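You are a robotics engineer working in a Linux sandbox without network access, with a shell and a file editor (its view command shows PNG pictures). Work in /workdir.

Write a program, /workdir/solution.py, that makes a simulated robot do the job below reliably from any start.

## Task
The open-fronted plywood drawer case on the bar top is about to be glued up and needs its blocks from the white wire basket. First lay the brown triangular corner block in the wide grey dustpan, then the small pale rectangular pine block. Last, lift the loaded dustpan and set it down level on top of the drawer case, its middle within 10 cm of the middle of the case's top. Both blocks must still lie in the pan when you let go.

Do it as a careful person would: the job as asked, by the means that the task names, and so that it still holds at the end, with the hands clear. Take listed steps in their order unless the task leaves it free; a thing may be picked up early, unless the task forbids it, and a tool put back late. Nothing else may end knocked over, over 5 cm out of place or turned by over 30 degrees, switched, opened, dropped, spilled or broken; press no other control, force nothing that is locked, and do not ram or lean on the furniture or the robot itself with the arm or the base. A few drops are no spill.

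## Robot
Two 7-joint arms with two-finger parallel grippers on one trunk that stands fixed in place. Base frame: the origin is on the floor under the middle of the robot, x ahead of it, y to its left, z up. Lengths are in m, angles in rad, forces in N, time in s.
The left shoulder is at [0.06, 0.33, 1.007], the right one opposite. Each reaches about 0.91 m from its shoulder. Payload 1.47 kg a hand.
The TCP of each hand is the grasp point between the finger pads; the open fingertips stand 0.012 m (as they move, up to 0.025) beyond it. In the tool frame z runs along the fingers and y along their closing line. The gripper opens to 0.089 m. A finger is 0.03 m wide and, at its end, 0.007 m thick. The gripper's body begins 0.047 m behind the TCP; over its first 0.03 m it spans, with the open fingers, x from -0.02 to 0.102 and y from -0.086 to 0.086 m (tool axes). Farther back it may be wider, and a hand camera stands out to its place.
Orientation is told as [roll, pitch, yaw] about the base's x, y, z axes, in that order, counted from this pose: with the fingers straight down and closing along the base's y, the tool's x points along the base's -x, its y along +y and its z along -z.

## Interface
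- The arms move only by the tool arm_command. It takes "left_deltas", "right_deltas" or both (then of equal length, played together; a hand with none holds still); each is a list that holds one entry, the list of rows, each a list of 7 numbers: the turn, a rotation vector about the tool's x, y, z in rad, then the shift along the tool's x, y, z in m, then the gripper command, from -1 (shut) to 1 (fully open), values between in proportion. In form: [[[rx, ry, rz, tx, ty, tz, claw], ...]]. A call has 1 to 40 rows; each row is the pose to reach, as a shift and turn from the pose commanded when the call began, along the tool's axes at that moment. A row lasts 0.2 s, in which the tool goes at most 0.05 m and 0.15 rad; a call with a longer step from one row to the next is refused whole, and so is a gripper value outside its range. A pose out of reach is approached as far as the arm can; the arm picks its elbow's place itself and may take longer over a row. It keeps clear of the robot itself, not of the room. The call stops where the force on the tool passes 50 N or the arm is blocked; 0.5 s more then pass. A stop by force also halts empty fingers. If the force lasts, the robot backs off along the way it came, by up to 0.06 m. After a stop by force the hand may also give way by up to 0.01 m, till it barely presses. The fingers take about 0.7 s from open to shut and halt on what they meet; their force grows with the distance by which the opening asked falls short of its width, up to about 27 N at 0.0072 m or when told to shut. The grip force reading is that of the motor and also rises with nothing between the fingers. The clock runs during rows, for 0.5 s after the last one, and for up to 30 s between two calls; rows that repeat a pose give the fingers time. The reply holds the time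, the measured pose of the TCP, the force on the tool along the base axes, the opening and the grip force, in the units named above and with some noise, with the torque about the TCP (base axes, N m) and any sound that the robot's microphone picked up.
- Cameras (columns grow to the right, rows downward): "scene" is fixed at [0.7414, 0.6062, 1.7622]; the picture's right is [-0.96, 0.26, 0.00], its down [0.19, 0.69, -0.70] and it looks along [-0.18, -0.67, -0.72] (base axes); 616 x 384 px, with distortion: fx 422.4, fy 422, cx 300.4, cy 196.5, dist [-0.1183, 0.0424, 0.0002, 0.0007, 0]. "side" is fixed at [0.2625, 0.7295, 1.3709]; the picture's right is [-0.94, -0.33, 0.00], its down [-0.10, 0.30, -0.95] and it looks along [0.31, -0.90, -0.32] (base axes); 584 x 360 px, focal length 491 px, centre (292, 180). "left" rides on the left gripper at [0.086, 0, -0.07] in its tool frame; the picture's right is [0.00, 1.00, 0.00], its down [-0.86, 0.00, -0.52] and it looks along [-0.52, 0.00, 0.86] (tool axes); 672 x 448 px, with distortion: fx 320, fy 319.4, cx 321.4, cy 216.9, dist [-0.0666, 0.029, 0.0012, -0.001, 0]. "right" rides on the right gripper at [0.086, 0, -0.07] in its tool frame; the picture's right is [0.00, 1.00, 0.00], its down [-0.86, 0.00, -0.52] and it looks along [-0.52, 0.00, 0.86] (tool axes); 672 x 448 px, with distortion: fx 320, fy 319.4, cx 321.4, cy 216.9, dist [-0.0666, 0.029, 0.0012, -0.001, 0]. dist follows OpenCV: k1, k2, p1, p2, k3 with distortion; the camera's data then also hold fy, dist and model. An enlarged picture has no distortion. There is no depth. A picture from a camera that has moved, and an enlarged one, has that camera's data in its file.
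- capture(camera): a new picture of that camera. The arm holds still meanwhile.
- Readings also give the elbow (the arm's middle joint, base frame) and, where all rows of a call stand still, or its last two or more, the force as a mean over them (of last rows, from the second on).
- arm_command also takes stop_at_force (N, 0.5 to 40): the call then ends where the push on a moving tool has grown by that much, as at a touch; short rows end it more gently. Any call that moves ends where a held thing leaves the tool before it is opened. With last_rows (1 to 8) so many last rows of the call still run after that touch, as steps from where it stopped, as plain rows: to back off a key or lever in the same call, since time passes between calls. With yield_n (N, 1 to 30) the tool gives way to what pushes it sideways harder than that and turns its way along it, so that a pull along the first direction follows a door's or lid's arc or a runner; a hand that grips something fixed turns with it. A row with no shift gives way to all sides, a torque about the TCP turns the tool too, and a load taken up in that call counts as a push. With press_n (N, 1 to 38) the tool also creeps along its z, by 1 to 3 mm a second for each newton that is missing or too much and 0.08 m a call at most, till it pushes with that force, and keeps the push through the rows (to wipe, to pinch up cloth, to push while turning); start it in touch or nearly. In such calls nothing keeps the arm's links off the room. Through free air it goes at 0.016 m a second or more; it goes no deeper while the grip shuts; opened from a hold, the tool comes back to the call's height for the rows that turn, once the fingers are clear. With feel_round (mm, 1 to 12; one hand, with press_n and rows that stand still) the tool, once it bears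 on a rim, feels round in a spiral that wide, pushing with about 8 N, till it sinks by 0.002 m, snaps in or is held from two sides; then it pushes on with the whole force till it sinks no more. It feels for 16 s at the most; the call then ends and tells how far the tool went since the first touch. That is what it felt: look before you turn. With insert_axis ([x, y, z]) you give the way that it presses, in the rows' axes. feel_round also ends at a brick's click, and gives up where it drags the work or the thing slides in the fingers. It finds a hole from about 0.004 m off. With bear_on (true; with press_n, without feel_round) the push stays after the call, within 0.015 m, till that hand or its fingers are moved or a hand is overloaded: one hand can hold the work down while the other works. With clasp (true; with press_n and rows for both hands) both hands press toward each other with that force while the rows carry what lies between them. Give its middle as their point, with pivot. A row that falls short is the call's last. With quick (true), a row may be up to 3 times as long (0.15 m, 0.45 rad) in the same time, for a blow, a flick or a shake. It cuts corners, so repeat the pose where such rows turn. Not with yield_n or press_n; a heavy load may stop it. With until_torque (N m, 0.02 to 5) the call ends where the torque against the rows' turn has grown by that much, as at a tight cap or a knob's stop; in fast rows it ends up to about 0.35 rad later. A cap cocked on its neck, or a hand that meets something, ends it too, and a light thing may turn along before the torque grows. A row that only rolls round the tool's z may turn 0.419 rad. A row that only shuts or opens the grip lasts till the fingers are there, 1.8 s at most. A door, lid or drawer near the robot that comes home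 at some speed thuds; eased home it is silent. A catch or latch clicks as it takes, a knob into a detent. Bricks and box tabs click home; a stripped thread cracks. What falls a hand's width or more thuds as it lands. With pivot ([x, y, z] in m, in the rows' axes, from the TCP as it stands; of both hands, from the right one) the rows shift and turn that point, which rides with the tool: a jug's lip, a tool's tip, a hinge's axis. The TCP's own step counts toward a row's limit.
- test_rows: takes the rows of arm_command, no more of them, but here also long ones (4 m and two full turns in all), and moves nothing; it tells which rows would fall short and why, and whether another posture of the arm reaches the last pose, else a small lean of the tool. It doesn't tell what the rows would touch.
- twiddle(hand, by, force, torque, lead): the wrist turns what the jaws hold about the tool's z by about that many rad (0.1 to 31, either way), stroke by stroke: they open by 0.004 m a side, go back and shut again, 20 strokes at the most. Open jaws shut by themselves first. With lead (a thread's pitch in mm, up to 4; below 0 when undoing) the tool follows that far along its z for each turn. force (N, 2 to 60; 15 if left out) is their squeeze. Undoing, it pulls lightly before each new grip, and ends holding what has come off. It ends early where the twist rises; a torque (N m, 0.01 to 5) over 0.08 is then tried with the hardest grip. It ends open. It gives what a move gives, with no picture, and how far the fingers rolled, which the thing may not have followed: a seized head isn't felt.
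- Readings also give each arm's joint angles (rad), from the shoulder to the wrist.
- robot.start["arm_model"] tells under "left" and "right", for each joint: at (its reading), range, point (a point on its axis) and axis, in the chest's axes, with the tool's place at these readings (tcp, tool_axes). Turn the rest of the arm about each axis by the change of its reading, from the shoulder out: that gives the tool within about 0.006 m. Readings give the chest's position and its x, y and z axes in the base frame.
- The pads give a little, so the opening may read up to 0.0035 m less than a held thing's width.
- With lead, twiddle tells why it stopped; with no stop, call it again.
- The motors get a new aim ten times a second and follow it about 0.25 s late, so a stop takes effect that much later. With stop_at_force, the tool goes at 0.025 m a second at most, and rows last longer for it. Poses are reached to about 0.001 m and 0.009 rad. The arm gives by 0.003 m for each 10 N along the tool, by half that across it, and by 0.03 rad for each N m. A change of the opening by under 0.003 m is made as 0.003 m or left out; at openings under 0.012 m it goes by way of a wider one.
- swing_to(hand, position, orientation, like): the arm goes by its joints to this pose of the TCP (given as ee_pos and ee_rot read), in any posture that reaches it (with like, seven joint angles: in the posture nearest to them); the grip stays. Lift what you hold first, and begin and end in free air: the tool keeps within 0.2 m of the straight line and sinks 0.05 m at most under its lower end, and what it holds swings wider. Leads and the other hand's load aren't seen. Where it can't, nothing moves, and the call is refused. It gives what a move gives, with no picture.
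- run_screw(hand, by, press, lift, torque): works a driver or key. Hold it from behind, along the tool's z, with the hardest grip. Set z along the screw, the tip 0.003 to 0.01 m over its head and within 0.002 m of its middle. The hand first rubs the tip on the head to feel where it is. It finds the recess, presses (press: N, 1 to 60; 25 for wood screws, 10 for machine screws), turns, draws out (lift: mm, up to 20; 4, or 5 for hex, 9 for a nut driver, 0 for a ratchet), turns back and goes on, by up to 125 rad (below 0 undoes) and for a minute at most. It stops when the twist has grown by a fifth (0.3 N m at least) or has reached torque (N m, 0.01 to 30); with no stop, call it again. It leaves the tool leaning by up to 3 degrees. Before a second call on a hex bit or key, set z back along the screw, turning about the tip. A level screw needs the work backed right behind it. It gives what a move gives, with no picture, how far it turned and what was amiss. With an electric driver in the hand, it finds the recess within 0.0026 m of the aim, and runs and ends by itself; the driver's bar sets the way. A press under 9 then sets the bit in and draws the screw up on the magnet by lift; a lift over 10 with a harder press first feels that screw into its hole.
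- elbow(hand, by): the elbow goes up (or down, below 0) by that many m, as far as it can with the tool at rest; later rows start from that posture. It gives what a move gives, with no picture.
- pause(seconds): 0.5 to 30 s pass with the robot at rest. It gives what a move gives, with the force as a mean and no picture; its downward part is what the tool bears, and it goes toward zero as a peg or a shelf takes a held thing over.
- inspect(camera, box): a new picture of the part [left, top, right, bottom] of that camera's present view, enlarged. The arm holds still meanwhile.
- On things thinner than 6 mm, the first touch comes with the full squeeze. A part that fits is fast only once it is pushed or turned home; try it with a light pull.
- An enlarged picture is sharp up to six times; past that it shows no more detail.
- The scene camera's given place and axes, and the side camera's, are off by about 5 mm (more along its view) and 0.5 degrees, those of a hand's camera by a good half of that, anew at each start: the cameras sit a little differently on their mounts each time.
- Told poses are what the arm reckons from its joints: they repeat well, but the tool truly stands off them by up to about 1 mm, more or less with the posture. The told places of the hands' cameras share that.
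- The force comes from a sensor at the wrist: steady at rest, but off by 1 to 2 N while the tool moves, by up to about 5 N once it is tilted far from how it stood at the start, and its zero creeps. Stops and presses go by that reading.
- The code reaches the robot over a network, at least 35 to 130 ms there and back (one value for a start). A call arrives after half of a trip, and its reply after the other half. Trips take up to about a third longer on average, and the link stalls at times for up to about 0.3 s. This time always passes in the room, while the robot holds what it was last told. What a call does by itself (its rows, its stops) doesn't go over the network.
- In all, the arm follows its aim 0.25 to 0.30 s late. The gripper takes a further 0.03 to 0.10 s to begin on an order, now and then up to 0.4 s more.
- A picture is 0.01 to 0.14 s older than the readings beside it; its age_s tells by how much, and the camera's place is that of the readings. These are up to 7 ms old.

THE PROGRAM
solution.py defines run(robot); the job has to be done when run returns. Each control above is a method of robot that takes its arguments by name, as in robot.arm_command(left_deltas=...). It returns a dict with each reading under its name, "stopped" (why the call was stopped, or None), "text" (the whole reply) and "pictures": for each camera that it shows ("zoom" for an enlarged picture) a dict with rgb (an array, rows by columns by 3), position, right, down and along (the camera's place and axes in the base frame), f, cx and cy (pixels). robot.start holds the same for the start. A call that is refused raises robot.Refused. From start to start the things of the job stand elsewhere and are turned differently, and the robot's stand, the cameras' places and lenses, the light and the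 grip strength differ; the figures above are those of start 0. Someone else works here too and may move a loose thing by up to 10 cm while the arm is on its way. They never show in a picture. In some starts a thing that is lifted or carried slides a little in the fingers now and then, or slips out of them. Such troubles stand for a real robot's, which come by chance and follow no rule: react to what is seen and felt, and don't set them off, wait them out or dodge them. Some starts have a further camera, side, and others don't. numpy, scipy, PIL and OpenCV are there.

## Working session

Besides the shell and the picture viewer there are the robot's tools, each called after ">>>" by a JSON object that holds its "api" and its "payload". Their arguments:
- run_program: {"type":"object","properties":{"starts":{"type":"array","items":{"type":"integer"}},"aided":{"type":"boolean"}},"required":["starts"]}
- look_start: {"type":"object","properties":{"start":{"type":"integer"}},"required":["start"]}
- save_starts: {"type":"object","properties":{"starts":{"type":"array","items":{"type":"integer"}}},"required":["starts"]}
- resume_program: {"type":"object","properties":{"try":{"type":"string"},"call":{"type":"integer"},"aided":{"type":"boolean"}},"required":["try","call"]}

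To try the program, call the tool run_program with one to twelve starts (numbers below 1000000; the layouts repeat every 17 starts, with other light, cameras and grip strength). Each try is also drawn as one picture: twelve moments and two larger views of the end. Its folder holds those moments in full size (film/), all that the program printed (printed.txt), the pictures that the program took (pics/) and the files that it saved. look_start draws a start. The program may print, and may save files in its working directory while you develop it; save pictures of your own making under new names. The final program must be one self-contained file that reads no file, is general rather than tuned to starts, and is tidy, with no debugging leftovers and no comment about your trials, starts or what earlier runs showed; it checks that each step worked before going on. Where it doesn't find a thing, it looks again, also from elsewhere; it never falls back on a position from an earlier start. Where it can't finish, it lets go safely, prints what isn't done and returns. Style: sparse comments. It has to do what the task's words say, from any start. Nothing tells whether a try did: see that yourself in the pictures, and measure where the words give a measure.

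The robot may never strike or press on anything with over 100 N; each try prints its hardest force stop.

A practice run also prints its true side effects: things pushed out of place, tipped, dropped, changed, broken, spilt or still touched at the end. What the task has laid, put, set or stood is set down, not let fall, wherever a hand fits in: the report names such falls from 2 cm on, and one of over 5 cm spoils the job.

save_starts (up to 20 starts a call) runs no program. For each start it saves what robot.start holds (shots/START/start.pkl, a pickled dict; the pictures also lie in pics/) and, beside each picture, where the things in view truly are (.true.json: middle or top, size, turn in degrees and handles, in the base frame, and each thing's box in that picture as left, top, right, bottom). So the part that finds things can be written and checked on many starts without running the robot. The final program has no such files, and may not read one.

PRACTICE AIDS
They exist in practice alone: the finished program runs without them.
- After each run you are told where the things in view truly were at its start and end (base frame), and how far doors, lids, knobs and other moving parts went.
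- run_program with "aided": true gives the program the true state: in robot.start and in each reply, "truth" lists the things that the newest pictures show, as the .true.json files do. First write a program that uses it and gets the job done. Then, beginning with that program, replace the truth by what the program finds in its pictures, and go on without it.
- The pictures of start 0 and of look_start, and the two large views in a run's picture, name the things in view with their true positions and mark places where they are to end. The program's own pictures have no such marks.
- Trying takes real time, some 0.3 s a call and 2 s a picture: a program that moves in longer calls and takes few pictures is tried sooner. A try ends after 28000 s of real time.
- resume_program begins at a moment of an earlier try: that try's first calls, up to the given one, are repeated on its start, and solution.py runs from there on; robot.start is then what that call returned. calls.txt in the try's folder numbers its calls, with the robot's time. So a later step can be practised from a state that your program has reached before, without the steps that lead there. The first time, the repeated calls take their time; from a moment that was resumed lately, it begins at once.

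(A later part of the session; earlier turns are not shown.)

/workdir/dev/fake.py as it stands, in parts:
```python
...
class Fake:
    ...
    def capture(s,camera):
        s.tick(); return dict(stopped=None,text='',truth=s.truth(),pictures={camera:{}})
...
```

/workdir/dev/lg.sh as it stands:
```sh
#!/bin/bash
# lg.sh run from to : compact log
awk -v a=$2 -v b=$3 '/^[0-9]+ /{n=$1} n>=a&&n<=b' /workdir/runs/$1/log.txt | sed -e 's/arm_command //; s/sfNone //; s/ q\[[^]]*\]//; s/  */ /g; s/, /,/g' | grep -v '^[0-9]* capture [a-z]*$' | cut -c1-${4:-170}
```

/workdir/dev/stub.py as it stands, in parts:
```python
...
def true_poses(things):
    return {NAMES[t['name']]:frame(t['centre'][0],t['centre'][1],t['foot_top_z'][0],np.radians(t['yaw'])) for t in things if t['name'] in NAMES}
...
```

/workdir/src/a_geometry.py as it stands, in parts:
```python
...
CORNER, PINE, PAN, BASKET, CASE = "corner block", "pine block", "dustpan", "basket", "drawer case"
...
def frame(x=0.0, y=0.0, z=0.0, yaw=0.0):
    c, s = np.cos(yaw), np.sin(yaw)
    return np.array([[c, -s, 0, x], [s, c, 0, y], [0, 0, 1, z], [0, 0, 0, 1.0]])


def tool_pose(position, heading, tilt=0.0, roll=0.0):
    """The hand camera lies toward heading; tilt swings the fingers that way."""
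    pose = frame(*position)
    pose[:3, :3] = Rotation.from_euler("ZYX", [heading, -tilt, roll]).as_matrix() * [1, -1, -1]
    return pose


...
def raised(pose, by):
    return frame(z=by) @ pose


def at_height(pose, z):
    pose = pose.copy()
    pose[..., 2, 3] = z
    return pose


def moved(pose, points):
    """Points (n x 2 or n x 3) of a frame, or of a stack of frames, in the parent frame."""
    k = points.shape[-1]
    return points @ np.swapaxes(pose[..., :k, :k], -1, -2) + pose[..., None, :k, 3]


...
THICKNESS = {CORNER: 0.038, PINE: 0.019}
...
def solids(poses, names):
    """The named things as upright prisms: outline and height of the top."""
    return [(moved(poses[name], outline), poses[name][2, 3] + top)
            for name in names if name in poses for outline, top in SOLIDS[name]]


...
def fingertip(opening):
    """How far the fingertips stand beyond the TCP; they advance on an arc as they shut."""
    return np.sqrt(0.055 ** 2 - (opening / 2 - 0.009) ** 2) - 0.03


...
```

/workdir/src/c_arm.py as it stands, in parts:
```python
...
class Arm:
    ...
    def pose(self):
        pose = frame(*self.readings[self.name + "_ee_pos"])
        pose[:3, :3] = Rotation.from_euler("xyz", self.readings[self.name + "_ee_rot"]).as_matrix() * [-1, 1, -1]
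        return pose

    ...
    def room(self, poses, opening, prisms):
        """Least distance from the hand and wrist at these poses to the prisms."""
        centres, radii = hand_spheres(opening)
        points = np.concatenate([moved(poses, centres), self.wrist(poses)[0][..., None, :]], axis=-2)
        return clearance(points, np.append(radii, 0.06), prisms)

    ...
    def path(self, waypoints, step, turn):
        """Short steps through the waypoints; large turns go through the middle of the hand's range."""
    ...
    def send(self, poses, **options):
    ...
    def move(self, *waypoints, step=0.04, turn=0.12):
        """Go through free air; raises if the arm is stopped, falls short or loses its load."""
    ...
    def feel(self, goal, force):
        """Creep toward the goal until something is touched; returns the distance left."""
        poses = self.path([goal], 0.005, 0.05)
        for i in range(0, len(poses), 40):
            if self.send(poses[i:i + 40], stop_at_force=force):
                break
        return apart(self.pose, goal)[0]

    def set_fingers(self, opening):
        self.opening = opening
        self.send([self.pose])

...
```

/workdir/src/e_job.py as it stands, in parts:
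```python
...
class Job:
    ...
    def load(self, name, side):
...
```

>>> {"api": "run_program", "payload": {"starts": [23,24,25,26,27,29,30,31,32,33], "aided": true}}

```text
start 23: the program ran to its end; ended at 202 s after 128 calls; force stops 0; side effects: none; picture: runs/014_start23/film.png
truly, at the start (base frame, m): corner block middle [0.497, 0.141, 0.92], turned -88.0 degrees; dustpan middle [0.48, -0.192, 0.927], turned 100.0 degrees; pine block middle [0.49, 0.281, 0.91], turned 2.0 degrees; plywood drawer case middle [0.875, -0.197, 0.965], turned -96.0 degrees; freezer basket middle [0.492, 0.211, 0.98], turned 3.0 degrees; dishwasher start button middle [0.35, -0.27, 0.819], slid to -0.0 (shut 0.0, open 0.002); cancel button middle [0.35, -0.175, 0.815], slid to -0.0 (shut 0.0, open 0.002)
truly, at the end (base frame, m): corner block middle [0.889, -0.153, 1.058], turned 37.0 degrees; dustpan middle [0.84, -0.193, 1.068], turned -6.0 degrees; pine block middle [0.9, -0.251, 1.05], turned -169.0 degrees; plywood drawer case middle [0.875, -0.197, 0.965], turned -96.0 degrees
truly, parts that move: dishwasher start button slides from 0 (shut) to 2 (open) mm: -0 at the start, -0 to -0 on the way, -0 at the end; cancel button slides from 0 (shut) to 2 (open) mm: -0 at the start, -0 to -0 on the way, -0 at the end; tape hook slides from 0 (shut) to 600 (open) mm: -0 at the start, -0 to -0 on the way, -0 at the end; tape measure lock slides from 0 (shut) to 13 (open) mm: 0 at the start, 0 to 0 on the way, 0 at the end; started screw slides from 0 (shut) to 16 (open) mm: 0.1 at the start, 0.1 to 0.1 on the way, 0.1 at the end; dishwasher door turns from 0 (shut) to 88 (open) degrees: 0 at the start, 0 to 0 on the way, 0 at the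 end; short bar clamp trigger turns from 0 (shut) to 24 (open) degrees: -0 at the start, -0 to -0 on the way, -0 at the end; short bar clamp release button slides from 0 (shut) to 3 (open) mm: -0 at the start, -0 to -0 on the way, -0 at the end
[25] Setback: the corner block did not come to rest on the pan's floor
[46] Setback: the corner block slipped out of the fingers
[64] Setback: the corner block slipped out of the fingers
[128] Done.

start 24: the program ran to its end; ended at 163 s after 104 calls; force stops 0; side effects: corner block does not stay where it was left; picture: runs/014_start24/film.png
truly, at the start (base frame, m): corner block middle [0.495, 0.187, 0.92], turned -90.0 degrees; dustpan middle [0.473, -0.267, 0.927], turned 77.0 degrees; pine block middle [0.487, 0.327, 0.91], turned 1.0 degrees; plywood drawer case middle [0.841, -0.181, 0.965], turned 69.0 degrees; freezer basket middle [0.489, 0.257, 0.98], turned 1.0 degrees; dishwasher start button middle [0.35, -0.22, 0.819], slid to -0.0 (shut 0.0, open 0.002)
truly, at the end (base frame, m): corner block middle [0.913, -0.173, 1.061], turned -179.0 degrees; dustpan middle [0.808, -0.168, 1.068], turned -21.0 degrees; pine block middle [0.842, -0.185, 1.049], turned -139.0 degrees; plywood drawer case middle [0.841, -0.181, 0.965], turned 69.0 degrees
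truly, parts that move: dishwasher start button slides from 0 (shut) to 2 (open) mm: -0 at the start, -0 to -0 on the way, -0 at the end; tape hook slides from 0 (shut) to 600 (open) mm: -0 at the start, -0 to -0 on the way, -0 at the end; tape measure lock slides from 0 (shut) to 13 (open) mm: 0 at the start, 0 to 0 on the way, 0 at the end; dishwasher door turns from 0 (shut) to 88 (open) degrees: 0 at the start, 0 to 0 on the way, 0 at the end; short bar clamp trigger turns from 0 (shut) to 24 (open) degrees: -0 at the start, -0 to -0 on the way, -0 at the end; short bar clamp release button slides from 0 (shut) to 3 (open) mm: -0 at the start, -0 to -0 on the way, -0 at the end; short bar clamp jaw slides from 0 (shut) to 167 (open) mm: 15 at the start, 15 to 15 on the way, 15 at the end; cordless driver trigger slides from 0 (shut) to 8 (open) mm: -0 at the start, -0 to -0 on the way, -0 at the end
[11] Setback: the corner block has moved
[104] Done.

start 25: the program ran to its end; ended at 141 s after 92 calls; force stops 0; side effects: none; picture: runs/014_start25/film.png
truly, at the start (base frame, m): corner block middle [0.491, 0.189, 0.92], turned -91.0 degrees; dustpan middle [0.52, -0.278, 0.927], turned 90.0 degrees; pine block middle [0.485, 0.33, 0.91], turned 0.0 degrees; plywood drawer case middle [0.853, -0.067, 0.965], turned 87.0 degrees; freezer basket middle [0.486, 0.26, 0.98], turned 0.0 degrees; dishwasher start button middle [0.35, -0.22, 0.819], slid to -0.0 (shut 0.0, open 0.002)
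truly, at the end (base frame, m): corner block middle [0.896, -0.086, 1.059], turned -89.0 degrees; dustpan middle [0.818, -0.065, 1.068], turned -3.0 degrees; pine block middle [0.88, 0.01, 1.05], turned 179.0 degrees; plywood drawer case middle [0.853, -0.067, 0.965], turned 87.0 degrees
truly, parts that move: dishwasher start button slides from 0 (shut) to 2 (open) mm: -0 at the start, -0 to -0 on the way, -0 at the end; tape hook slides from 0 (shut) to 600 (open) mm: -0 at the start, -0 to -0 on the way, -0 at the end; tape measure lock slides from 0 (shut) to 13 (open) mm: 0 at the start, 0 to 0 on the way, 0 at the end; started screw slides from 0 (shut) to 16 (open) mm: 0.1 at the start, 0.1 to 0.1 on the way, 0.1 at the end; short bar clamp trigger turns from 0 (shut) to 24 (open) degrees: -0 at the start, -0 to -0 on the way, -0 at the end; short bar clamp release button slides from 0 (shut) to 3 (open) mm: -0 at the start, -0 to -0 on the way, -0 at the end; short bar clamp jaw slides from 0 (shut) to 167 (open) mm: 15 at the start, 15 to 15 on the way, 15 at the end; cordless driver trigger slides from 0 (shut) to 8 (open) mm: -0 at the start, -0 to -0 on the way, -0 at the end
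[92] Done.

start 26: the program ran to its end; ended at 424 s after 210 calls; force stops 0; side effects: none; picture: runs/014_start26/film.png
truly, at the start (base frame, m): corner block middle [0.55, 0.14, 0.92], turned -90.0 degrees; dustpan middle [0.55, -0.211, 0.927], turned -174.0 degrees; pine block middle [0.55, 0.28, 0.91], turned 0.0 degrees; plywood drawer case middle [0.885, -0.18, 0.965], turned -88.0 degrees; dishwasher start button middle [0.4, -0.27, 0.819], slid to -0.0 (shut 0.0, open 0.002); rinse program button middle [0.4, -0.126, 0.815], slid to -0.0 (shut 0.0, open 0.002); freezer basket middle [0.55, 0.21, 0.98], turned 0.0 degrees
truly, at the end (base frame, m): corner block middle [0.517, 0.094, 0.92], turned -89.0 degrees; dustpan middle [0.55, -0.211, 0.927], turned -174.0 degrees; pine block middle [0.55, 0.28, 0.91], turned 0.0 degrees; plywood drawer case middle [0.885, -0.18, 0.965], turned -88.0 degrees; freezer basket middle [0.55, 0.21, 0.98], turned 0.0 degrees; tape hook middle [0.583, 0.438, 0.917], slid to -0.0 (shut 0.0, open 0.6); started screw middle [0.798, 0.008, 1.051], slid to 0.0001 (shut 0.0, open 0.016); tape measure middle [0.618, 0.481, 0.917], turned -90.0 degrees; battery pack middle [0.852, 0.398, 0.933], turned 0.0 degrees
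truly, parts that move: dishwasher start button slides from 0 (shut) to 2 (open) mm: -0 at the start, -0 to -0 on the way, -0 at the end; rinse program button slides from 0 (shut) to 2 (open) mm: -0 at the start, -0 to -0 on the way, -0 at the end; started screw slides from 0 (shut) to 16 (open) mm: 0.1 at the start, 0.1 to 0.1 on the way, 0.1 at the end; tape hook slides from 0 (shut) to 600 (open) mm: -0 at the start, -0 to -0 on the way, -0 at the end; tape measure lock slides from 0 (shut) to 13 (open) mm: 0 at the start, 0 to 0 on the way, 0 at the end
[12] Setback: the corner block has moved
[30] Setback: the left arm did not arrive (out of reach)
[52] Setback: the left arm did not arrive (out of reach)
[74] Setback: the left arm did not arrive (out of reach)
[96] Setback: the left arm did not arrive (out of reach)
[118] Setback: the left arm did not arrive (out of reach)
[140] Setback: the left arm did not arrive (out of reach)
[162] Setback: the left arm did not arrive (out of reach)
[184] Setback: the left arm did not arrive (out of reach)
[206] Setback: the left arm did not arrive (out of reach)
[210] Not done.

start 27: the program ran to its end; ended at 175 s after 125 calls; force stops 0; side effects: none; picture: runs/014_start27/film.png
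truly, at the start (base frame, m): corner block middle [0.55, 0.09, 0.92], turned -90.0 degrees; dustpan middle [0.57, -0.378, 0.927], turned 90.0 degrees; pine block middle [0.55, 0.23, 0.91], turned 0.0 degrees; plywood drawer case middle [0.903, -0.253, 0.965], turned -102.0 degrees; freezer basket middle [0.55, 0.16, 0.98], turned 0.0 degrees
truly, at the end (base frame, m): corner block middle [0.914, -0.281, 1.059], turned -101.0 degrees; dustpan middle [0.869, -0.246, 1.068], turned -12.0 degrees; pine block middle [0.942, -0.183, 1.049], turned 171.0 degrees; plywood drawer case middle [0.903, -0.253, 0.965], turned -102.0 degrees
truly, parts that move: started screw slides from 0 (shut) to 16 (open) mm: 0.1 at the start, 0.1 to 0.1 on the way, 0.1 at the end; tape hook slides from 0 (shut) to 600 (open) mm: -0 at the start, -0 to -0 on the way, -0 at the end; tape measure lock slides from 0 (shut) to 13 (open) mm: 0 at the start, 0 to 0 on the way, 0 at the end; half driven screw slides from 0 (shut) to 16 (open) mm: 9.7 at the start, 9.7 to 9.7 on the way, 9.7 at the end; dishwasher door turns from 0 (shut) to 88 (open) degrees: 0 at the start, 0 to 0 on the way, 0 at the end; short bar clamp trigger turns from 0 (shut) to 24 (open) degrees: -0 at the start, -0 to -0 on the way, -0 at the end; short bar clamp release button slides from 0 (shut) to 3 (open) mm: -0 at the start, -0 to -0 on the way, -0 at the end; short bar clamp jaw slides from 0 (shut) to 167 (open) mm: 15 at the start, 15 to 15 on the way, 15 at the end
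[1] swing refused it found no way there; nothing moved
[124] Done.

start 29: the program ran to its end; ended at 128 s after 92 calls; force stops 0; side effects: none; picture: runs/014_start29/film.png
truly, at the start (base frame, m): corner block middle [0.45, 0.49, 0.92], turned -90.0 degrees; dustpan middle [0.434, -0.012, 0.927], turned 7.0 degrees; pine block middle [0.45, 0.63, 0.91], turned 0.0 degrees; plywood drawer case middle [0.835, 0.243, 0.965], turned 94.0 degrees; freezer basket middle [0.45, 0.56, 0.98], turned 0.0 degrees; dishwasher start button middle [0.3, 0.08, 0.819], slid to -0.0 (shut 0.0, open 0.002); heavy program button middle [0.3, 0.342, 0.815], slid to -0.0 (shut 0.0, open 0.002); normal program button middle [0.3, 0.318, 0.815], slid to -0.0 (shut 0.0, open 0.002); eco program button middle [0.3, 0.295, 0.815], slid to -0.0 (shut 0.0, open 0.002); cancel button middle [0.3, 0.175, 0.815], slid to -0.0 (shut 0.0, open 0.002); glass program button middle [0.3, 0.271, 0.815], slid to -0.0 (shut 0.0, open 0.002); rapid program button middle [0.3, 0.248, 0.815], slid to -0.0 (shut 0.0, open 0.002); rinse program button middle [0.3, 0.224, 0.815], slid to -0.0 (shut 0.0, open 0.002)
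truly, at the end (base frame, m): corner block middle [0.856, 0.172, 1.058], turned -102.0 degrees; dustpan middle [0.801, 0.241, 1.068], turned 4.0 degrees; pine block middle [0.849, 0.283, 1.049], turned -41.0 degrees; plywood drawer case middle [0.835, 0.243, 0.965], turned 94.0 degrees
truly, parts that move: dishwasher start button slides from 0 (shut) to 2 (open) mm: -0 at the start, -0 to -0 on the way, -0 at the end; heavy program button slides from 0 (shut) to 2 (open) mm: -0 at the start, -0 to -0 on the way, -0 at the end; normal program button slides from 0 (shut) to 2 (open) mm: -0 at the start, -0 to -0 on the way, -0 at the end; eco program button slides from 0 (shut) to 2 (open) mm: -0 at the start, -0 to -0 on the way, -0 at the end; cancel button slides from 0 (shut) to 2 (open) mm: -0 at the start, -0 to -0 on the way, -0 at the end; glass program button slides from 0 (shut) to 2 (open) mm: -0 at the start, -0 to -0 on the way, -0 at the end; rapid program button slides from 0 (shut) to 2 (open) mm: -0 at the start, -0 to -0 on the way, -0 at the end; rinse program button slides from 0 (shut) to 2 (open) mm: -0 at the start, -0 to -0 on the way, -0 at the end
[92] Done.

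start 30: the program ran to its end; ended at 161 s after 94 calls; force stops 0; side effects: corner block was dropped, not set down; corner block was let fall 5 cm into its place; picture: runs/014_start30/film.png
truly, at the start (base frame, m): corner block middle [0.55, 0.14, 0.92], turned -90.0 degrees; dustpan middle [0.498, -0.305, 0.927], turned 94.0 degrees; pine block middle [0.55, 0.28, 0.91], turned 0.0 degrees; plywood drawer case middle [0.896, -0.217, 0.965], turned -108.0 degrees; freezer basket middle [0.55, 0.21, 0.98], turned 0.0 degrees; cancel button middle [0.4, -0.175, 0.815], slid to -0.0 (shut 0.0, open 0.002)
truly, at the end (base frame, m): corner block middle [0.44, 0.078, 0.951], turned -91.0 degrees; dustpan middle [0.498, -0.305, 0.927], turned 94.0 degrees; pine block middle [0.529, 0.243, 0.91], turned -9.0 degrees; plywood drawer case middle [0.896, -0.217, 0.965], turned -108.0 degrees
truly, parts that move: cancel button slides from 0 (shut) to 2 (open) mm: -0 at the start, -0 to -0 on the way, -0 at the end; tape hook slides from 0 (shut) to 600 (open) mm: -0 at the start, -0 to -0 on the way, -0 at the end; tape measure lock slides from 0 (shut) to 13 (open) mm: 0 at the start, 0 to 0 on the way, 0 at the end; started screw slides from 0 (shut) to 16 (open) mm: 0.1 at the start, 0.1 to 0.1 on the way, 0.1 at the end
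[16] Setback: the corner block slipped out of the fingers
[28] Setback: the corner block has moved
[44] Setback: the fingers did not close well on the corner block
[61] Setback: the corner block slipped out of the fingers
[78] Setback: the corner block slipped out of the fingers
[79] Setback: the left arm did not arrive (stopped in row 5 (left hand): the held thing left the tool; the commanded pose is now the measured one)
[85] Setback: the pan is out of reach
[88] Setback: the pan is out of reach
[91] Setback: the pan is out of reach
[94] Setback: the pan is out of reach
[94] Not done.

start 31: the program crashed; ended at 86 s after 60 calls; force stops 0; side effects: corner block was dropped, not set down; corner block was let fall 13 cm into its place; picture: runs/014_start31/film.png
truly, at the start (base frame, m): corner block middle [0.55, 0.19, 0.92], turned -90.0 degrees; dustpan middle [0.533, -0.248, 0.927], turned -65.0 degrees; pine block middle [0.55, 0.33, 0.91], turned 0.0 degrees; plywood drawer case middle [0.888, -0.223, 0.965], turned 95.0 degrees; dishwasher start button middle [0.4, -0.22, 0.819], slid to -0.0 (shut 0.0, open 0.002); freezer basket middle [0.55, 0.26, 0.98], turned 0.0 degrees; cancel button middle [0.4, -0.125, 0.815], slid to -0.0 (shut 0.0, open 0.002)
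truly, at the end (base frame, m): corner block middle [0.498, 0.264, 0.951], turned -94.0 degrees; dustpan middle [0.476, -0.107, 0.927], turned -5.0 degrees; pine block middle [0.55, 0.332, 0.91], turned -3.0 degrees; plywood drawer case middle [0.888, -0.223, 0.965], turned 95.0 degrees; freezer basket middle [0.549, 0.26, 0.98], turned 0.0 degrees; tape hook middle [0.583, 0.488, 0.917], slid to -0.0 (shut 0.0, open 0.6); tape measure lock middle [0.63, 0.484, 0.917], slid to 0.0 (shut 0.0, open 0.013); tape measure middle [0.618, 0.531, 0.917], turned -90.0 degrees
truly, parts that move: dishwasher start button slides from 0 (shut) to 2 (open) mm: -0 at the start, -0 to -0 on the way, -0 at the end; cancel button slides from 0 (shut) to 2 (open) mm: -0 at the start, -0 to -0 on the way, -0 at the end; dishwasher door turns from 0 (shut) to 88 (open) degrees: 0 at the start, 0 to 0 on the way, 0 at the end; tape hook slides from 0 (shut) to 600 (open) mm: -0 at the start, -0 to -0 on the way, -0 at the end; tape measure lock slides from 0 (shut) to 13 (open) mm: 0 at the start, 0 to 0 on the way, 0 at the end
[42] Setback: the corner block has moved
[59] Setback: the left arm did not arrive (stopped in row 7 (left hand): the held thing left the tool; the commanded pose is now the measured one)
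Traceback (most recent call last):
  File "solution.py", line 776, in run
    if job.step():
       ~~~~~~~~^^
  File "solution.py", line 760, in step
    self.load(blocks[0], side)
    ~~~~~~~~~^^^^^^^^^^^^^^^^^
  File "solution.py", line 690, in load
    arm.move(hover, step=0.025)
    ~~~~~~~~^^^^^^^^^^^^^^^^^^^
  File "solution.py", line 290, in move
    raise Setback(f"the {self.name} arm did not arrive ({stopped or 'out of reach'})")
<run_path>.Setback: the left arm did not arrive (stopped in row 7 (left hand): the held thing left the tool; the commanded pose is now the measured one)

During handling of the above exception, another exception occurred:

Traceback (most recent call last):
  File "solution.py", line 816, in run
    _run(L)
    ~~~~^^^
  File "solution.py", line 781, in run
    job.recover()
    ~~~~~~~~~~~^^
  File "solution.py", line 743, in recover
    arm.travel(arm.eased(at_height(self.origin, CRUISE)))
    ~~~~~~~~~~^^^^^^^^^^^^^^^^^^^^^^^^^^^^^^^^^^^^^^^^^^^
  File "solution.py", line 351, in travel
    return self.move(goal)
           ~~~~~~~~~^^^^^^
  File "solution.py", line 287, in move
    self.check_hold()
    ~~~~~~~~~~~~~~~^^
  File "solution.py", line 307, in check_hold
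    raise Setback(f"the {lost.name} slipped out of the fingers")
<run_path>.Setback: the corner block slipped out of the fingers

start 32: the program ran to its end; ended at 137 s after 92 calls; force stops 0; side effects: none; picture: runs/014_start32/film.png
truly, at the start (base frame, m): corner block middle [0.4, -0.06, 0.92], turned -90.0 degrees; dustpan middle [0.413, -0.47, 0.927], turned 7.0 degrees; pine block middle [0.4, 0.08, 0.91], turned 0.0 degrees; plywood drawer case middle [0.798, -0.34, 0.965], turned -98.0 degrees; freezer basket middle [0.4, 0.01, 0.98], turned 0.0 degrees; cancel button middle [0.25, -0.375, 0.815], slid to -0.0 (shut 0.0, open 0.002); dishwasher start button middle [0.25, -0.47, 0.819], slid to -0.0 (shut 0.0, open 0.002); tape hook middle [0.433, 0.238, 0.917], slid to -0.0 (shut 0.0, open 0.6); rinse program button middle [0.25, -0.326, 0.815], slid to -0.0 (shut 0.0, open 0.002); rapid program button middle [0.25, -0.302, 0.815], slid to -0.0 (shut 0.0, open 0.002); glass program button middle [0.25, -0.278, 0.815], slid to -0.0 (shut 0.0, open 0.002); tape measure lock middle [0.48, 0.234, 0.917], slid to 0.0 (shut 0.0, open 0.013)
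truly, at the end (base frame, m): corner block middle [0.737, -0.342, 1.059], turned 157.0 degrees; dustpan middle [0.813, -0.303, 1.068], turned -98.0 degrees; pine block middle [0.848, -0.354, 1.049], turned -126.0 degrees; plywood drawer case middle [0.798, -0.34, 0.965], turned -98.0 degrees
truly, parts that move: cancel button slides from 0 (shut) to 2 (open) mm: -0 at the start, -0 to -0 on the way, -0 at the end; dishwasher start button slides from 0 (shut) to 2 (open) mm: -0 at the start, -0 to -0 on the way, -0 at the end; tape hook slides from 0 (shut) to 600 (open) mm: -0 at the start, -0 to -0 on the way, -0 at the end; rinse program button slides from 0 (shut) to 2 (open) mm: -0 at the start, -0 to -0 on the way, -0 at the end; rapid program button slides from 0 (shut) to 2 (open) mm: -0 at the start, -0 to -0 on the way, -0 at the end; glass program button slides from 0 (shut) to 2 (open) mm: -0 at the start, -0 to -0 on the way, -0 at the end; tape measure lock slides from 0 (shut) to 13 (open) mm: 0 at the start, 0 to 0 on the way, 0 at the end; started screw slides from 0 (shut) to 16 (open) mm: 0.1 at the start, 0.1 to 0.1 on the way, 0.1 at the end
[92] Done.

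start 33: the program ran to its end; ended at 157 s after 109 calls; force stops 0; side effects: none; picture: runs/014_start33/film.png
truly, at the start (base frame, m): corner block middle [0.494, 0.187, 0.92], turned -91.0 degrees; dustpan middle [0.453, -0.199, 0.927], turned -100.0 degrees; pine block middle [0.487, 0.328, 0.91], turned 1.0 degrees; plywood drawer case middle [0.821, -0.163, 0.965], turned -87.0 degrees; freezer basket middle [0.489, 0.257, 0.98], turned 1.0 degrees; dishwasher start button middle [0.35, -0.22, 0.819], slid to -0.0 (shut 0.0, open 0.002)
truly, at the end (base frame, m): corner block middle [0.759, -0.194, 1.059], turned 179.0 degrees; dustpan middle [0.814, -0.118, 1.067], turned -80.0 degrees; pine block middle [0.877, -0.176, 1.049], turned -39.0 degrees; plywood drawer case middle [0.821, -0.163, 0.965], turned -87.0 degrees
truly, parts that move: dishwasher start button slides from 0 (shut) to 2 (open) mm: -0 at the start, -0 to -0 on the way, -0 at the end; started screw slides from 0 (shut) to 16 (open) mm: 0.1 at the start, 0.1 to 0.1 on the way, 0.1 at the end; short bar clamp trigger turns from 0 (shut) to 24 (open) degrees: -0 at the start, -0 to -0 on the way, -0 at the end; short bar clamp release button slides from 0 (shut) to 3 (open) mm: -0 at the start, -0 to -0 on the way, -0 at the end; short bar clamp jaw slides from 0 (shut) to 167 (open) mm: 15 at the start, 15 to 15 on the way, 15 at the end; cordless driver trigger slides from 0 (shut) to 8 (open) mm: -0 at the start, -0 to -0 on the way, -0 at the end; tape hook slides from 0 (shut) to 600 (open) mm: -0 at the start, -0 to -0 on the way, -0 at the end; tape measure lock slides from 0 (shut) to 13 (open) mm: 0 at the start, 0 to 0 on the way, 0 at the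 end
[16] Setback: the corner block slipped out of the fingers
[109] Done.
```

```bash
cd /workdir; python3 dev/ana.py runs/014_*
```

```text
== runs/014_start23
  14 grip left gap 0.0708 gf 25.2
  25 ### Setback: the corner block did not come to rest on the pan's floor
  44 grip left gap 0.0708 gf 25.9
  46   gap now 0.0
  46 NOTE stopped in row 6 (left hand): the held thing left the tool; the commanded pose is now the measured one
  46   in hand: corner block shift [0.013 0.001 0.152] tilt 0 z 0.92
  46 ### Setback: the corner block slipped out of the fingers
  61 grip left gap 0.0708 gf 25.7
  64   gap now 0.0
  64 NOTE heard: thud stopped in row 13 (left hand): the held thing left the tool; the commanded pose is now the measured one
  64   in hand: corner block shift [0.008 0.069 0.253] tilt 180 z 0.918
  64 ### Setback: the corner block slipped out of the fingers
  78 grip left gap 0.0352 gf 25.7
  90 moved: pine block -> [ 0.528 -0.119  0.908] yaw -65.0 tilt 0 from (array([ 0.527, -0.112,  0.912]), -65.0) tcp dist 0.041
  105 moved: dustpan -> [ 0.48  -0.188  0.927] yaw 100.0 tilt 0  tcp dist 0.073
  106 grip right gap 0.022 gf 25.3
  115   in hand: corner block shift [-0.01  -0.002  0.008] tilt 174 z 1.099
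  115   in hand: dustpan shift [-0.007 -0.     0.006] tilt 6 z 1.112
  115   in hand: pine block shift [-0.013 -0.006  0.01 ] tilt 6 z 1.087
  119   in hand: dustpan shift [-0. -0.  0.] tilt 5 z 1.082
  120   in hand: corner block shift [ 0.008 -0.001 -0.005] tilt 179 z 1.058
  120   in hand: dustpan shift [ 0.004 -0.    -0.004] tilt 0 z 1.068
  120   in hand: pine block shift [ 0.011 -0.002 -0.005] tilt 1 z 1.05
  128 ### Done.
  sags max 0.002 n>15mm 0
== runs/014_start24
  10 moved: corner block -> [0.46 0.13 0.92] yaw -90.0 tilt 0  tcp dist 0.106
  11 ### Setback: the corner block has moved
  26 grip left gap 0.05 gf 27.6
  37   gap now 0.0469
  39 moved: corner block -> [ 0.429 -0.172  0.919] yaw -97.0 tilt 2 from (array([ 0.435, -0.176,  0.919]), -101.0) tcp dist 0.098
  54 grip left gap 0.0354 gf 27.9
  67 moved: corner block -> [ 0.433 -0.168  0.92 ] yaw -92.0 tilt 2 from (array([ 0.431, -0.171,  0.92 ]), -96.0) tcp dist 0.124
  81 moved: dustpan -> [ 0.474 -0.264  0.927] yaw 77.0 tilt 0  tcp dist 0.073
  82 grip right gap 0.0221 gf 28.0
  91   in hand: corner block shift [0.01  0.008 0.011] tilt 0 z 1.102
  91   in hand: pine block shift [-0.001 -0.006  0.001] tilt 2 z 1.092
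  101 moved: corner block -> [ 0.913 -0.171  1.061] yaw -178.0 tilt 2 from (array([ 0.918, -0.165,  1.061]), -172.0) tcp dist 0.585
  104 ### Done.
  sags max 0.005 n>15mm 0
== runs/014_start25
  14 grip left gap 0.0707 gf 28.4
  42 grip left gap 0.0352 gf 28.3
  69 moved: dustpan -> [ 0.52  -0.274  0.927] yaw 90.0 tilt 0  tcp dist 0.074
  70 grip right gap 0.0218 gf 27.9
  79   in hand: corner block shift [-0.002 -0.012  0.001] tilt 1 z 1.105
  79   in hand: pine block shift [-0.002 -0.007 -0.001] tilt 1 z 1.096
  92 ### Done.
  sags max 0.003 n>15mm 0
== runs/014_start26
  11 moved: corner block -> [0.518 0.093 0.92 ] yaw -89.0 tilt 0  tcp dist 0.098
  12 ### Setback: the corner block has moved
  27 grip left gap 0.0704 gf 27.6
  30 NOTE left hand out of reach, approached as far as the arm can: row 6 (row 6: the arm is stretched; short by 0.006 m and 0.052 rad)
  30 ### Setback: the left arm did not arrive (out of reach)
  49 grip left gap 0.07 gf 27.8
  52 NOTE left hand out of reach, approached as far as the arm can: row 6 (row 6: the arm is stretched; short by 0.007 m and 0.07 rad)
  52 ### Setback: the left arm did not arrive (out of reach)
  71 grip left gap 0.07 gf 28.5
  74 NOTE left hand out of reach, approached as far as the arm can: row 6 (row 6: the arm is stretched; short by 0.006 m and 0.052 rad)
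  74 ### Setback: the left arm did not arrive (out of reach)
  93 grip left gap 0.07 gf 28.2
  96 NOTE left hand out of reach, approached as far as the arm can: row 6 (row 6: the arm is stretched; short by 0.004 m and 0.052 rad)
  96 ### Setback: the left arm did not arrive (out of reach)
  115 grip left gap 0.0704 gf 28.0
  118 NOTE left hand out of reach, approached as far as the arm can: row 6 (row 6: the arm is stretched; short by 0.006 m and 0.052 rad)
  118 ### Setback: the left arm did not arrive (out of reach)
  137 grip left gap 0.07 gf 27.6
  140 NOTE left hand out of reach, approached as far as the arm can: row 5 (row 5: the arm is stretched; short by 0.004 m and 0.035 rad)
  140 ### Setback: the left arm did not arrive (out of reach)
  159 grip left gap 0.0688 gf 27.4
  162 NOTE left hand out of reach, approached as far as the arm can: row 7 (row 7: the arm is stretched; short by 0.01 m and 0.105 rad)
  162 ### Setback: the left arm did not arrive (out of reach)
  181 grip left gap 0.07 gf 27.7
  184 NOTE left hand out of reach, approached as far as the arm can: row 5 (row 5: the arm is stretched; short by 0.003 m and 0.035 rad)
  184 ### Setback: the left arm did not arrive (out of reach)
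  203 grip left gap 0.0696 gf 28.3
  206 NOTE left hand out of reach, approached as far as the arm can: row 6 (row 6: the arm is stretched; short by 0.004 m and 0.052 rad)
  206 ### Setback: the left arm did not arrive (out of reach)
  210 ### Not done.
  sags max 0.02 n>15mm 1
== runs/014_start27
  1 ### swing refused it found no way there; nothing moved
  14 moved: dustpan -> [ 0.57  -0.374  0.927] yaw 90.0 tilt 0  tcp dist 0.073
  15 grip right gap 0.0221 gf 28.2
  46 grip left gap 0.0708 gf 27.4
  74 grip left gap 0.0349 gf 28.1
  102 grip right gap 0.0221 gf 28.2
  111   in hand: corner block shift [-0.    -0.006  0.003] tilt 0 z 1.113
  111   in hand: pine block shift [-0.002 -0.008 -0.001] tilt 0 z 1.104
  124 ### Done.
  sags max 0.004 n>15mm 0
== runs/014_start29
  14 grip left gap 0.0708 gf 27.9
  42 grip left gap 0.0347 gf 27.5
  69 moved: dustpan -> [ 0.437 -0.011  0.927] yaw 7.0 tilt 0  tcp dist 0.073
  70 grip left gap 0.0221 gf 27.9
  92 ### Done.
  sags max 0.003 n>15mm 0
== runs/014_start30
  14 grip left gap 0.0707 gf 27.0
  16   gap now 0.0
  16 NOTE stopped in row 4 (left hand): the held thing left the tool; the commanded pose is now the measured one
  16   in hand: corner block shift [-0.048 -0.001  0.098] tilt 0 z 0.92
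  16 ### Setback: the corner block slipped out of the fingers
  27 moved: corner block -> [0.513 0.082 0.92 ] yaw -90.0 tilt 0 from (array([0.55 , 0.142, 0.92 ]), -90.0) tcp dist 0.109
  28 ### Setback: the corner block has moved
  43 grip left gap 0.0409 gf 26.9
  44 ### Setback: the fingers did not close well on the corner block
  59 grip left gap 0.0505 gf 24.2
  60   gap now 0.0412
  60   in hand: corner block shift [-0.007  0.     0.023] tilt 0 z 0.92
  61   gap now 0.0
  61 NOTE stopped in row 4 (left hand): the held thing left the tool; the commanded pose is now the measured one
  61   in hand: corner block shift [0.026 0.001 0.082] tilt 0 z 0.92
  61   in hand: pine block shift [ 0.022 -0.     0.083] tilt 0 z 0.91
  61   in hand: freezer basket shift [ 0.022 -0.     0.083] tilt 0 z 0.98
  61 ### Setback: the corner block slipped out of the fingers
  77 grip left gap 0.0651 gf 24.9
  78   gap now 0.0484
  78   in hand: corner block shift [-0.018  0.     0.016] tilt 9 z 0.932
  78 ### Setback: the corner block slipped out of the fingers
  79   gap now 0.0
  79 NOTE stopped in row 5 (left hand): the held thing left the tool; the commanded pose is now the measured one
  79   in hand: corner block shift [ 0.036 -0.026  0.132] tilt 90 z 0.951
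  79   in hand: pine block shift [0.054 0.008 0.146] tilt 0 z 0.91
  79   in hand: freezer basket shift [0.054 0.009 0.147] tilt 0 z 0.98
  79 ### Setback: the left arm did not arrive (stopped in row 5 (left hand): the held thing left the tool; the commanded pose is now the measured one)
  85 ### Setback: the pan is out of reach
  88 ### Setback: the pan is out of reach
  91 ### Setback: the pan is out of reach
  94 ### Setback: the pan is out of reach
  94 ### Not done.
  sags max 0.001 n>15mm 0
== runs/014_start31
  13 moved: dustpan -> [ 0.534 -0.25   0.927] yaw -65.0 tilt 0  tcp dist 0.072
  14 grip right gap 0.022 gf 26.4
  19   in hand: dustpan shift [-0.023  0.001  0.021] tilt 0 z 0.927
  41 moved: corner block -> [0.502 0.153 0.92 ] yaw -90.0 tilt 0  tcp dist 0.093
  42 ### Setback: the corner block has moved
  57 grip left gap 0.0512 gf 26.4
  59   gap now 0.04
  59 NOTE stopped in row 7 (left hand): the held thing left the tool; the commanded pose is now the measured one
  59   in hand: corner block shift [-0.009  0.001  0.018] tilt 46 z 1.087
  59 ### Setback: the left arm did not arrive (stopped in row 7 (left hand): the held thing left the tool; the commanded pose is now the measured one)
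  60   gap now 0.0
  60 NOTE heard: thud stopped in row 2 (left hand): the held thing left the tool; the commanded pose is now the measured one
  60   in hand: corner block shift [ 0.086 -0.103  0.181] tilt 90 z 0.951
  sags max 0.001 n>15mm 0
== runs/014_start32
  14 grip right gap 0.0708 gf 27.5
  42 grip right gap 0.0353 gf 27.6
  70 grip right gap 0.0027 gf 25.7
  71   in hand: corner block shift [-0.011  0.     0.024] tilt 0 z 0.918
  71   in hand: dustpan shift [-0.011  0.     0.024] tilt 0 z 0.927
  71   in hand: pine block shift [-0.012  0.     0.024] tilt 0 z 0.908
  75   in hand: pine block shift [ 0.    -0.002  0.004] tilt 2 z 1.069
  92 ### Done.
  sags max 0.005 n>15mm 0
== runs/014_start33
  14 grip left gap 0.0707 gf 27.7
  16 NOTE heard: thud stopped in row 7 (left hand): the held thing left the tool; the commanded pose is now the measured one
  16 moved: corner block -> [0.494 0.185 0.92 ] yaw -91.0 tilt 0 from (array([0.494, 0.186, 0.94 ]), -90.0) tcp dist 0.195
  16 ### Setback: the corner block slipped out of the fingers
  17 grip left gap 0.0 gf 22.8
  31 grip left gap 0.0707 gf 27.6
  38   in hand: corner block shift [-0.001  0.001  0.004] tilt 3 z 1.001
  59 grip left gap 0.0347 gf 28.1
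  87 grip right gap 0.0028 gf 25.5
  92   in hand: corner block shift [0.003 0.017 0.01 ] tilt 4 z 1.098
  92   in hand: dustpan shift [-0.004 -0.001  0.013] tilt 4 z 1.103
  92   in hand: pine block shift [-0.005  0.007  0.018] tilt 4 z 1.079
  96   in hand: dustpan shift [-0.003 -0.     0.003] tilt 6 z 1.1
  96   in hand: pine block shift [-0.003 -0.001  0.004] tilt 6 z 1.077
  100   in hand: dustpan shift [ 0.001  0.001 -0.001] tilt 5 z 1.078
  101   in hand: pine block shift [ 0.002  0.002 -0.004] tilt 3 z 1.053
  102 moved: corner block -> [ 0.759 -0.194  1.059] yaw 179.0 tilt 1 from (array([ 0.767, -0.204,  1.069]), -177.0) tcp dist 0.109
  102 moved: dustpan -> [ 0.814 -0.118  1.067] yaw -80.0 tilt 0 from (array([ 0.817, -0.124,  1.074]), -77.0) tcp dist 0.057
  102 moved: pine block -> [ 0.877 -0.176  1.049] yaw -39.0 tilt 1 from (array([ 0.883, -0.179,  1.053]), -35.0) tcp dist 0.143
  109 ### Done.
  sags max 0.005 n>15mm 0
```

```bash
cd /workdir; dev/lg.sh 014_start23 16 26 150; cat > dev/inpan.py <<'EOF'
import sys,glob,pickle,numpy as np
for run in sys.argv[1:]:
    print(run); last={}
    for f in sorted(glob.glob(run+'/v*.pkl')):
        d=pickle.load(open(f,'rb')); T={t['name']:t for t in d['truth']}
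        if 'dustpan' not in T: continue
        p=T['dustpan']; a=np.radians(p['yaw']); R=np.array([[np.cos(a),np.sin(a)],[-np.sin(a),np.cos(a)]]); s=''
        for n in ('corner block','pine block'):
            if n in T and abs(T[n]['centre'][2]-p['centre'][2])<0.03:
                q=R@(np.array(T[n]['centre'][:2])-p['centre'][:2]); y=(T[n]['yaw']-p['yaw']+180)%360-180
                if abs(q).max()<0.17 and (n not in last or np.linalg.norm(q-last[n][0])>0.003 or abs(y-last[n][1])>2):
                    last[n]=(q,y); s+=f" {n[:4]} {np.round(q,3)} {y:.0f} t{T[n]['tilt']} dz{T[n]['foot_top_z'][0]-p['foot_top_z'][0]:.3f}"
        if s: print('  ',f.split('/')[-1][:-4],'pantilt',p['tilt'],s)
EOF
python3 dev/inpan.py runs/010_start{0,2,3} runs/013_* runs/014_start{23,24,25,27,29,32,33}
```

```text
16 left n7 t29.9 p[0.4708,0.1665,1.1105] r[ -0. -5. -133.] e1.30 gap0.0708 gf25.3 F[-0.3,0.0,-1.4] T[0.01,-0.04,0.0] 
 ~ corner block [0.495,0.142,1.086] yaw -88.0 tilt 1 z [1.066,1.105]
17 left n17 t34.0 p[0.43,-0.1334,1.1713] r[ -0. 10. 130.] e1.26 gap0.0708 gf25.9 F[-0.1,0.0,-0.6] T[0.02,-0.01,0.0] 
 ~ corner block [0.406,-0.159,1.147] yaw 176.0 tilt 14 z [1.111,1.182]
### sag 0.002
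18 left n2 t35.0 p[0.4301,-0.1319,1.1209] r[ 1. 3. 130.] e1.25 gap0.0708 gf26.0 F[0.2,-0.1,-0.2] T[0.05,0.01,0.0] 
 ~ corner block [0.404,-0.156,1.096] yaw 175.0 tilt 8 z [1.068,1.125]
21 left n3 t36.5 p[0.4291,-0.1328,1.0118] r[ -0. -5. 130.] e1.24 gap0.0708 gf26.2 F[-0.1,-0.3,-0.9] T[0.06,-0.02,-0.01] 
 ~ corner block [0.402,-0.154,0.987] yaw 175.0 tilt 0 z [0.967,1.006]
24 left n2 t37.6 p[0.4298,-0.1313,0.9903] r[ 0. -5. 130.] e1.24 gap0.0708 gf25.6 F[-0.1,-0.1,-0.6] T[0.03,-0.04,0.01] 
 ~ corner block [0.402,-0.153,0.966] yaw 175.0 tilt 1 z [0.946,0.986]
25 left n17 sf3 t40.6 p[0.4293,-0.1319,0.9429] r[ -0. -5. 130.] e1.23 gap0.0708 gf26.1 F[0.0,-0.2,0.3] T[0.02,-0.11,-0.01] stopped in row 12 (left han
 ~ corner block [0.402,-0.153,0.918] yaw 175.0 tilt 0 z [0.898,0.938]
### Setback: the corner block did not come to rest on the pan's floor
26 left n21 t45.4 p[0.4709,0.1654,1.1696] r[ 0. -5. -133.] e1.30 gap0.0708 gf26.0 F[-0.2,-0.3,-1.1] T[0.05,-0.03,0.0] 
 ~ corner block [0.496,0.14,1.145] yaw -88.0 tilt 0 z [1.125,1.164]
### sag 0.000
runs/010_start0
   v11_survey pantilt 0  corn [ 0.069 -0.03 ] 0 t0 dz0.004
   v16_survey pantilt 0  pine [0.065 0.06 ] -30 t0 dz0.003
runs/010_start2
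   v05_survey pantilt 0  corn [0.05 0.07] 15 t0 dz0.003
   v10_survey pantilt 0  pine [ 0.05 -0.05] -165 t0 dz0.003
   v16_survey pantilt 0  pine [ 0.05  -0.046] -164 t1 dz0.004
runs/010_start3
   v05_survey pantilt 0  corn [ 0.049 -0.07 ] -105 t0 dz0.003
   v10_survey pantilt 0  pine [0.059 0.06 ] 30 t0 dz0.003
runs/013_start18
   v05_survey pantilt 0  corn [ 0.049 -0.07 ] -105 t0 dz0.003
   v10_survey pantilt 0  pine [0.051 0.051] 30 t0 dz0.003
runs/013_start21
   v05_survey pantilt 0  corn [ 0.05  -0.071] -105 t0 dz0.003
   v10_survey pantilt 0  pine [0.049 0.039] -45 t0 dz0.003
   v15_held pantilt 1  pine [0.048 0.042] -45 t0 dz0.005
runs/013_start22
   v11_survey pantilt 0  corn [ 0.049 -0.071] -105 t0 dz0.003
   v16_survey pantilt 0  pine [0.051 0.04 ] -30 t0 dz0.003
runs/014_start23
   v11_survey pantilt 0  corn [0.044 0.042] 42 t180 dz0.003
   v16_survey pantilt 0  pine [ 0.064 -0.06 ] -165 t0 dz0.003
   v21_held pantilt 6  corn [0.043 0.045] 43 t174 dz0.011 pine [ 0.063 -0.052] -163 t6 dz0.009
   v22_survey pantilt 0  pine [ 0.066 -0.051] -163 t1 dz0.005
runs/014_start24
   v08_survey pantilt 0  corn [0.084 0.063] -174 t2 dz0.004
   v13_survey pantilt 0  corn [0.089 0.062] -169 t2 dz0.004 pine [ 0.04  -0.001] -120 t0 dz0.003
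   v16_held pantilt 1  corn [0.093 0.058] -165 t1 dz0.007
   v17_held pantilt 1  corn [0.097 0.055] -162 t1 dz0.006
   v18_held pantilt 2  corn [0.108 0.05 ] -148 t0 dz0.008 pine [0.039 0.004] -119 t1 dz0.007
   v19_survey pantilt 0  corn [0.099 0.034] -158 t2 dz0.005 pine [ 0.038 -0.004] -118 t1 dz0.004
runs/014_start25
   v05_survey pantilt 0  corn [ 0.08  -0.028] -90 t2 dz0.004
   v10_survey pantilt 0  pine [0.06  0.071] -180 t0 dz0.003
   v15_held pantilt 2  corn [ 0.078 -0.017] -85 t1 dz0.005 pine [0.057 0.078] -178 t1 dz0.007
runs/014_start27
   v11_survey pantilt 0  corn [ 0.05  -0.029] -90 t0 dz0.003
   v16_survey pantilt 0  pine [0.06 0.07] -180 t0 dz0.003
   v21_held pantilt 1  corn [ 0.05  -0.024] -89 t0 dz0.006 pine [0.056 0.076] -176 t0 dz0.006
runs/014_start29
   v05_survey pantilt 0  corn [ 0.051 -0.071] -105 t0 dz0.003
   v10_survey pantilt 0  pine [0.05  0.039] -45 t0 dz0.003
runs/014_start32
   v05_survey pantilt 0  corn [ 0.05 -0.07] -105 t0 dz0.003
   v10_survey pantilt 0  pine [0.05 0.04] -30 t0 dz0.003
   v15_held pantilt 2  pine [0.046 0.042] -29 t2 dz0.009
runs/014_start33
   v08_survey pantilt 0  corn [ 0.051 -0.069] -105 t0 dz0.003
   v13_survey pantilt 0  pine [0.06 0.05] 30 t0 dz0.003
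   v17_held pantilt 4  corn [ 0.067 -0.066] -100 t4 dz0.017 pine [0.067 0.051] 42 t4 dz0.007
```

```bash
cd /workdir; cat > dev/x1.py <<'EOF'
def run(robot):
    readings=dict(robot.start); arm=Arm(robot,'left',readings)
    def T(n='corner block'):
        r=robot.capture(camera='scene'); D={t['name']:t for t in r['truth']}
        print('   ',[(k[:6],D[k]['centre'],D[k]['yaw'],D[k]['tilt']) for k in ('corner block','pine block','freezer basket') if k in D],readings['left_contact_force'],np.round(arm.pose[:3,3],3))
        return true_poses(r['truth'])
    arm.move(at_height(arm.pose,1.12)); P=T(); arm.set_fingers(0.0)
    def drag(name,pt,heading,tilt,roll,by,press):
        P=T(); top=moved(P[name],np.array([[*pt,THICKNESS[name]]]))[0]
        tool=tool_pose(top,heading,tilt,roll)@frame(z=-fingertip(0))
        print('room',arm.room(tool,0.0,solids(P,[BASKET])),arm.room(frame(*by)@tool,0.0,solids(P,[BASKET])))
        arm.move(at_height(tool,1.12)); arm.feel(raised(tool,0.02),5); print('left',arm.feel(raised(tool,-0.01),press),readings['left_contact_force'])
        goal=frame(*by)@arm.pose
        print(arm.send(arm.path([goal],0.005,0.05),press_n=press)); T()
        arm.move(at_height(arm.pose,1.12))
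    drag(CORNER,(-0.038,0.015),np.pi/2,0,0,(0.035,0),4)
    drag(CORNER,(-0.025,-0.005),-np.pi/2,0,0,(0.0,0.03),4)
    drag(PINE,(0,0),-np.pi/2,0,0,(0.0,0.04),4)
    drag(PINE,(0,0),-np.pi/2,-0.4,0,(0.0,-0.05),4)
    T()
EOF
cat src/a_geometry.py dev/stub.py src/c_arm.py src/d_plan.py dev/x1.py > solution.py; python3 -m py_compile solution.py; sed -n 40,44p runs/014_start31/calls.txt | cut -c1-150
```

```text
40 50.5 s capture
41 56.5 s arm_command
42 56.6 s capture
43 58.5 s arm_command
44 60.2 s swing_to
```

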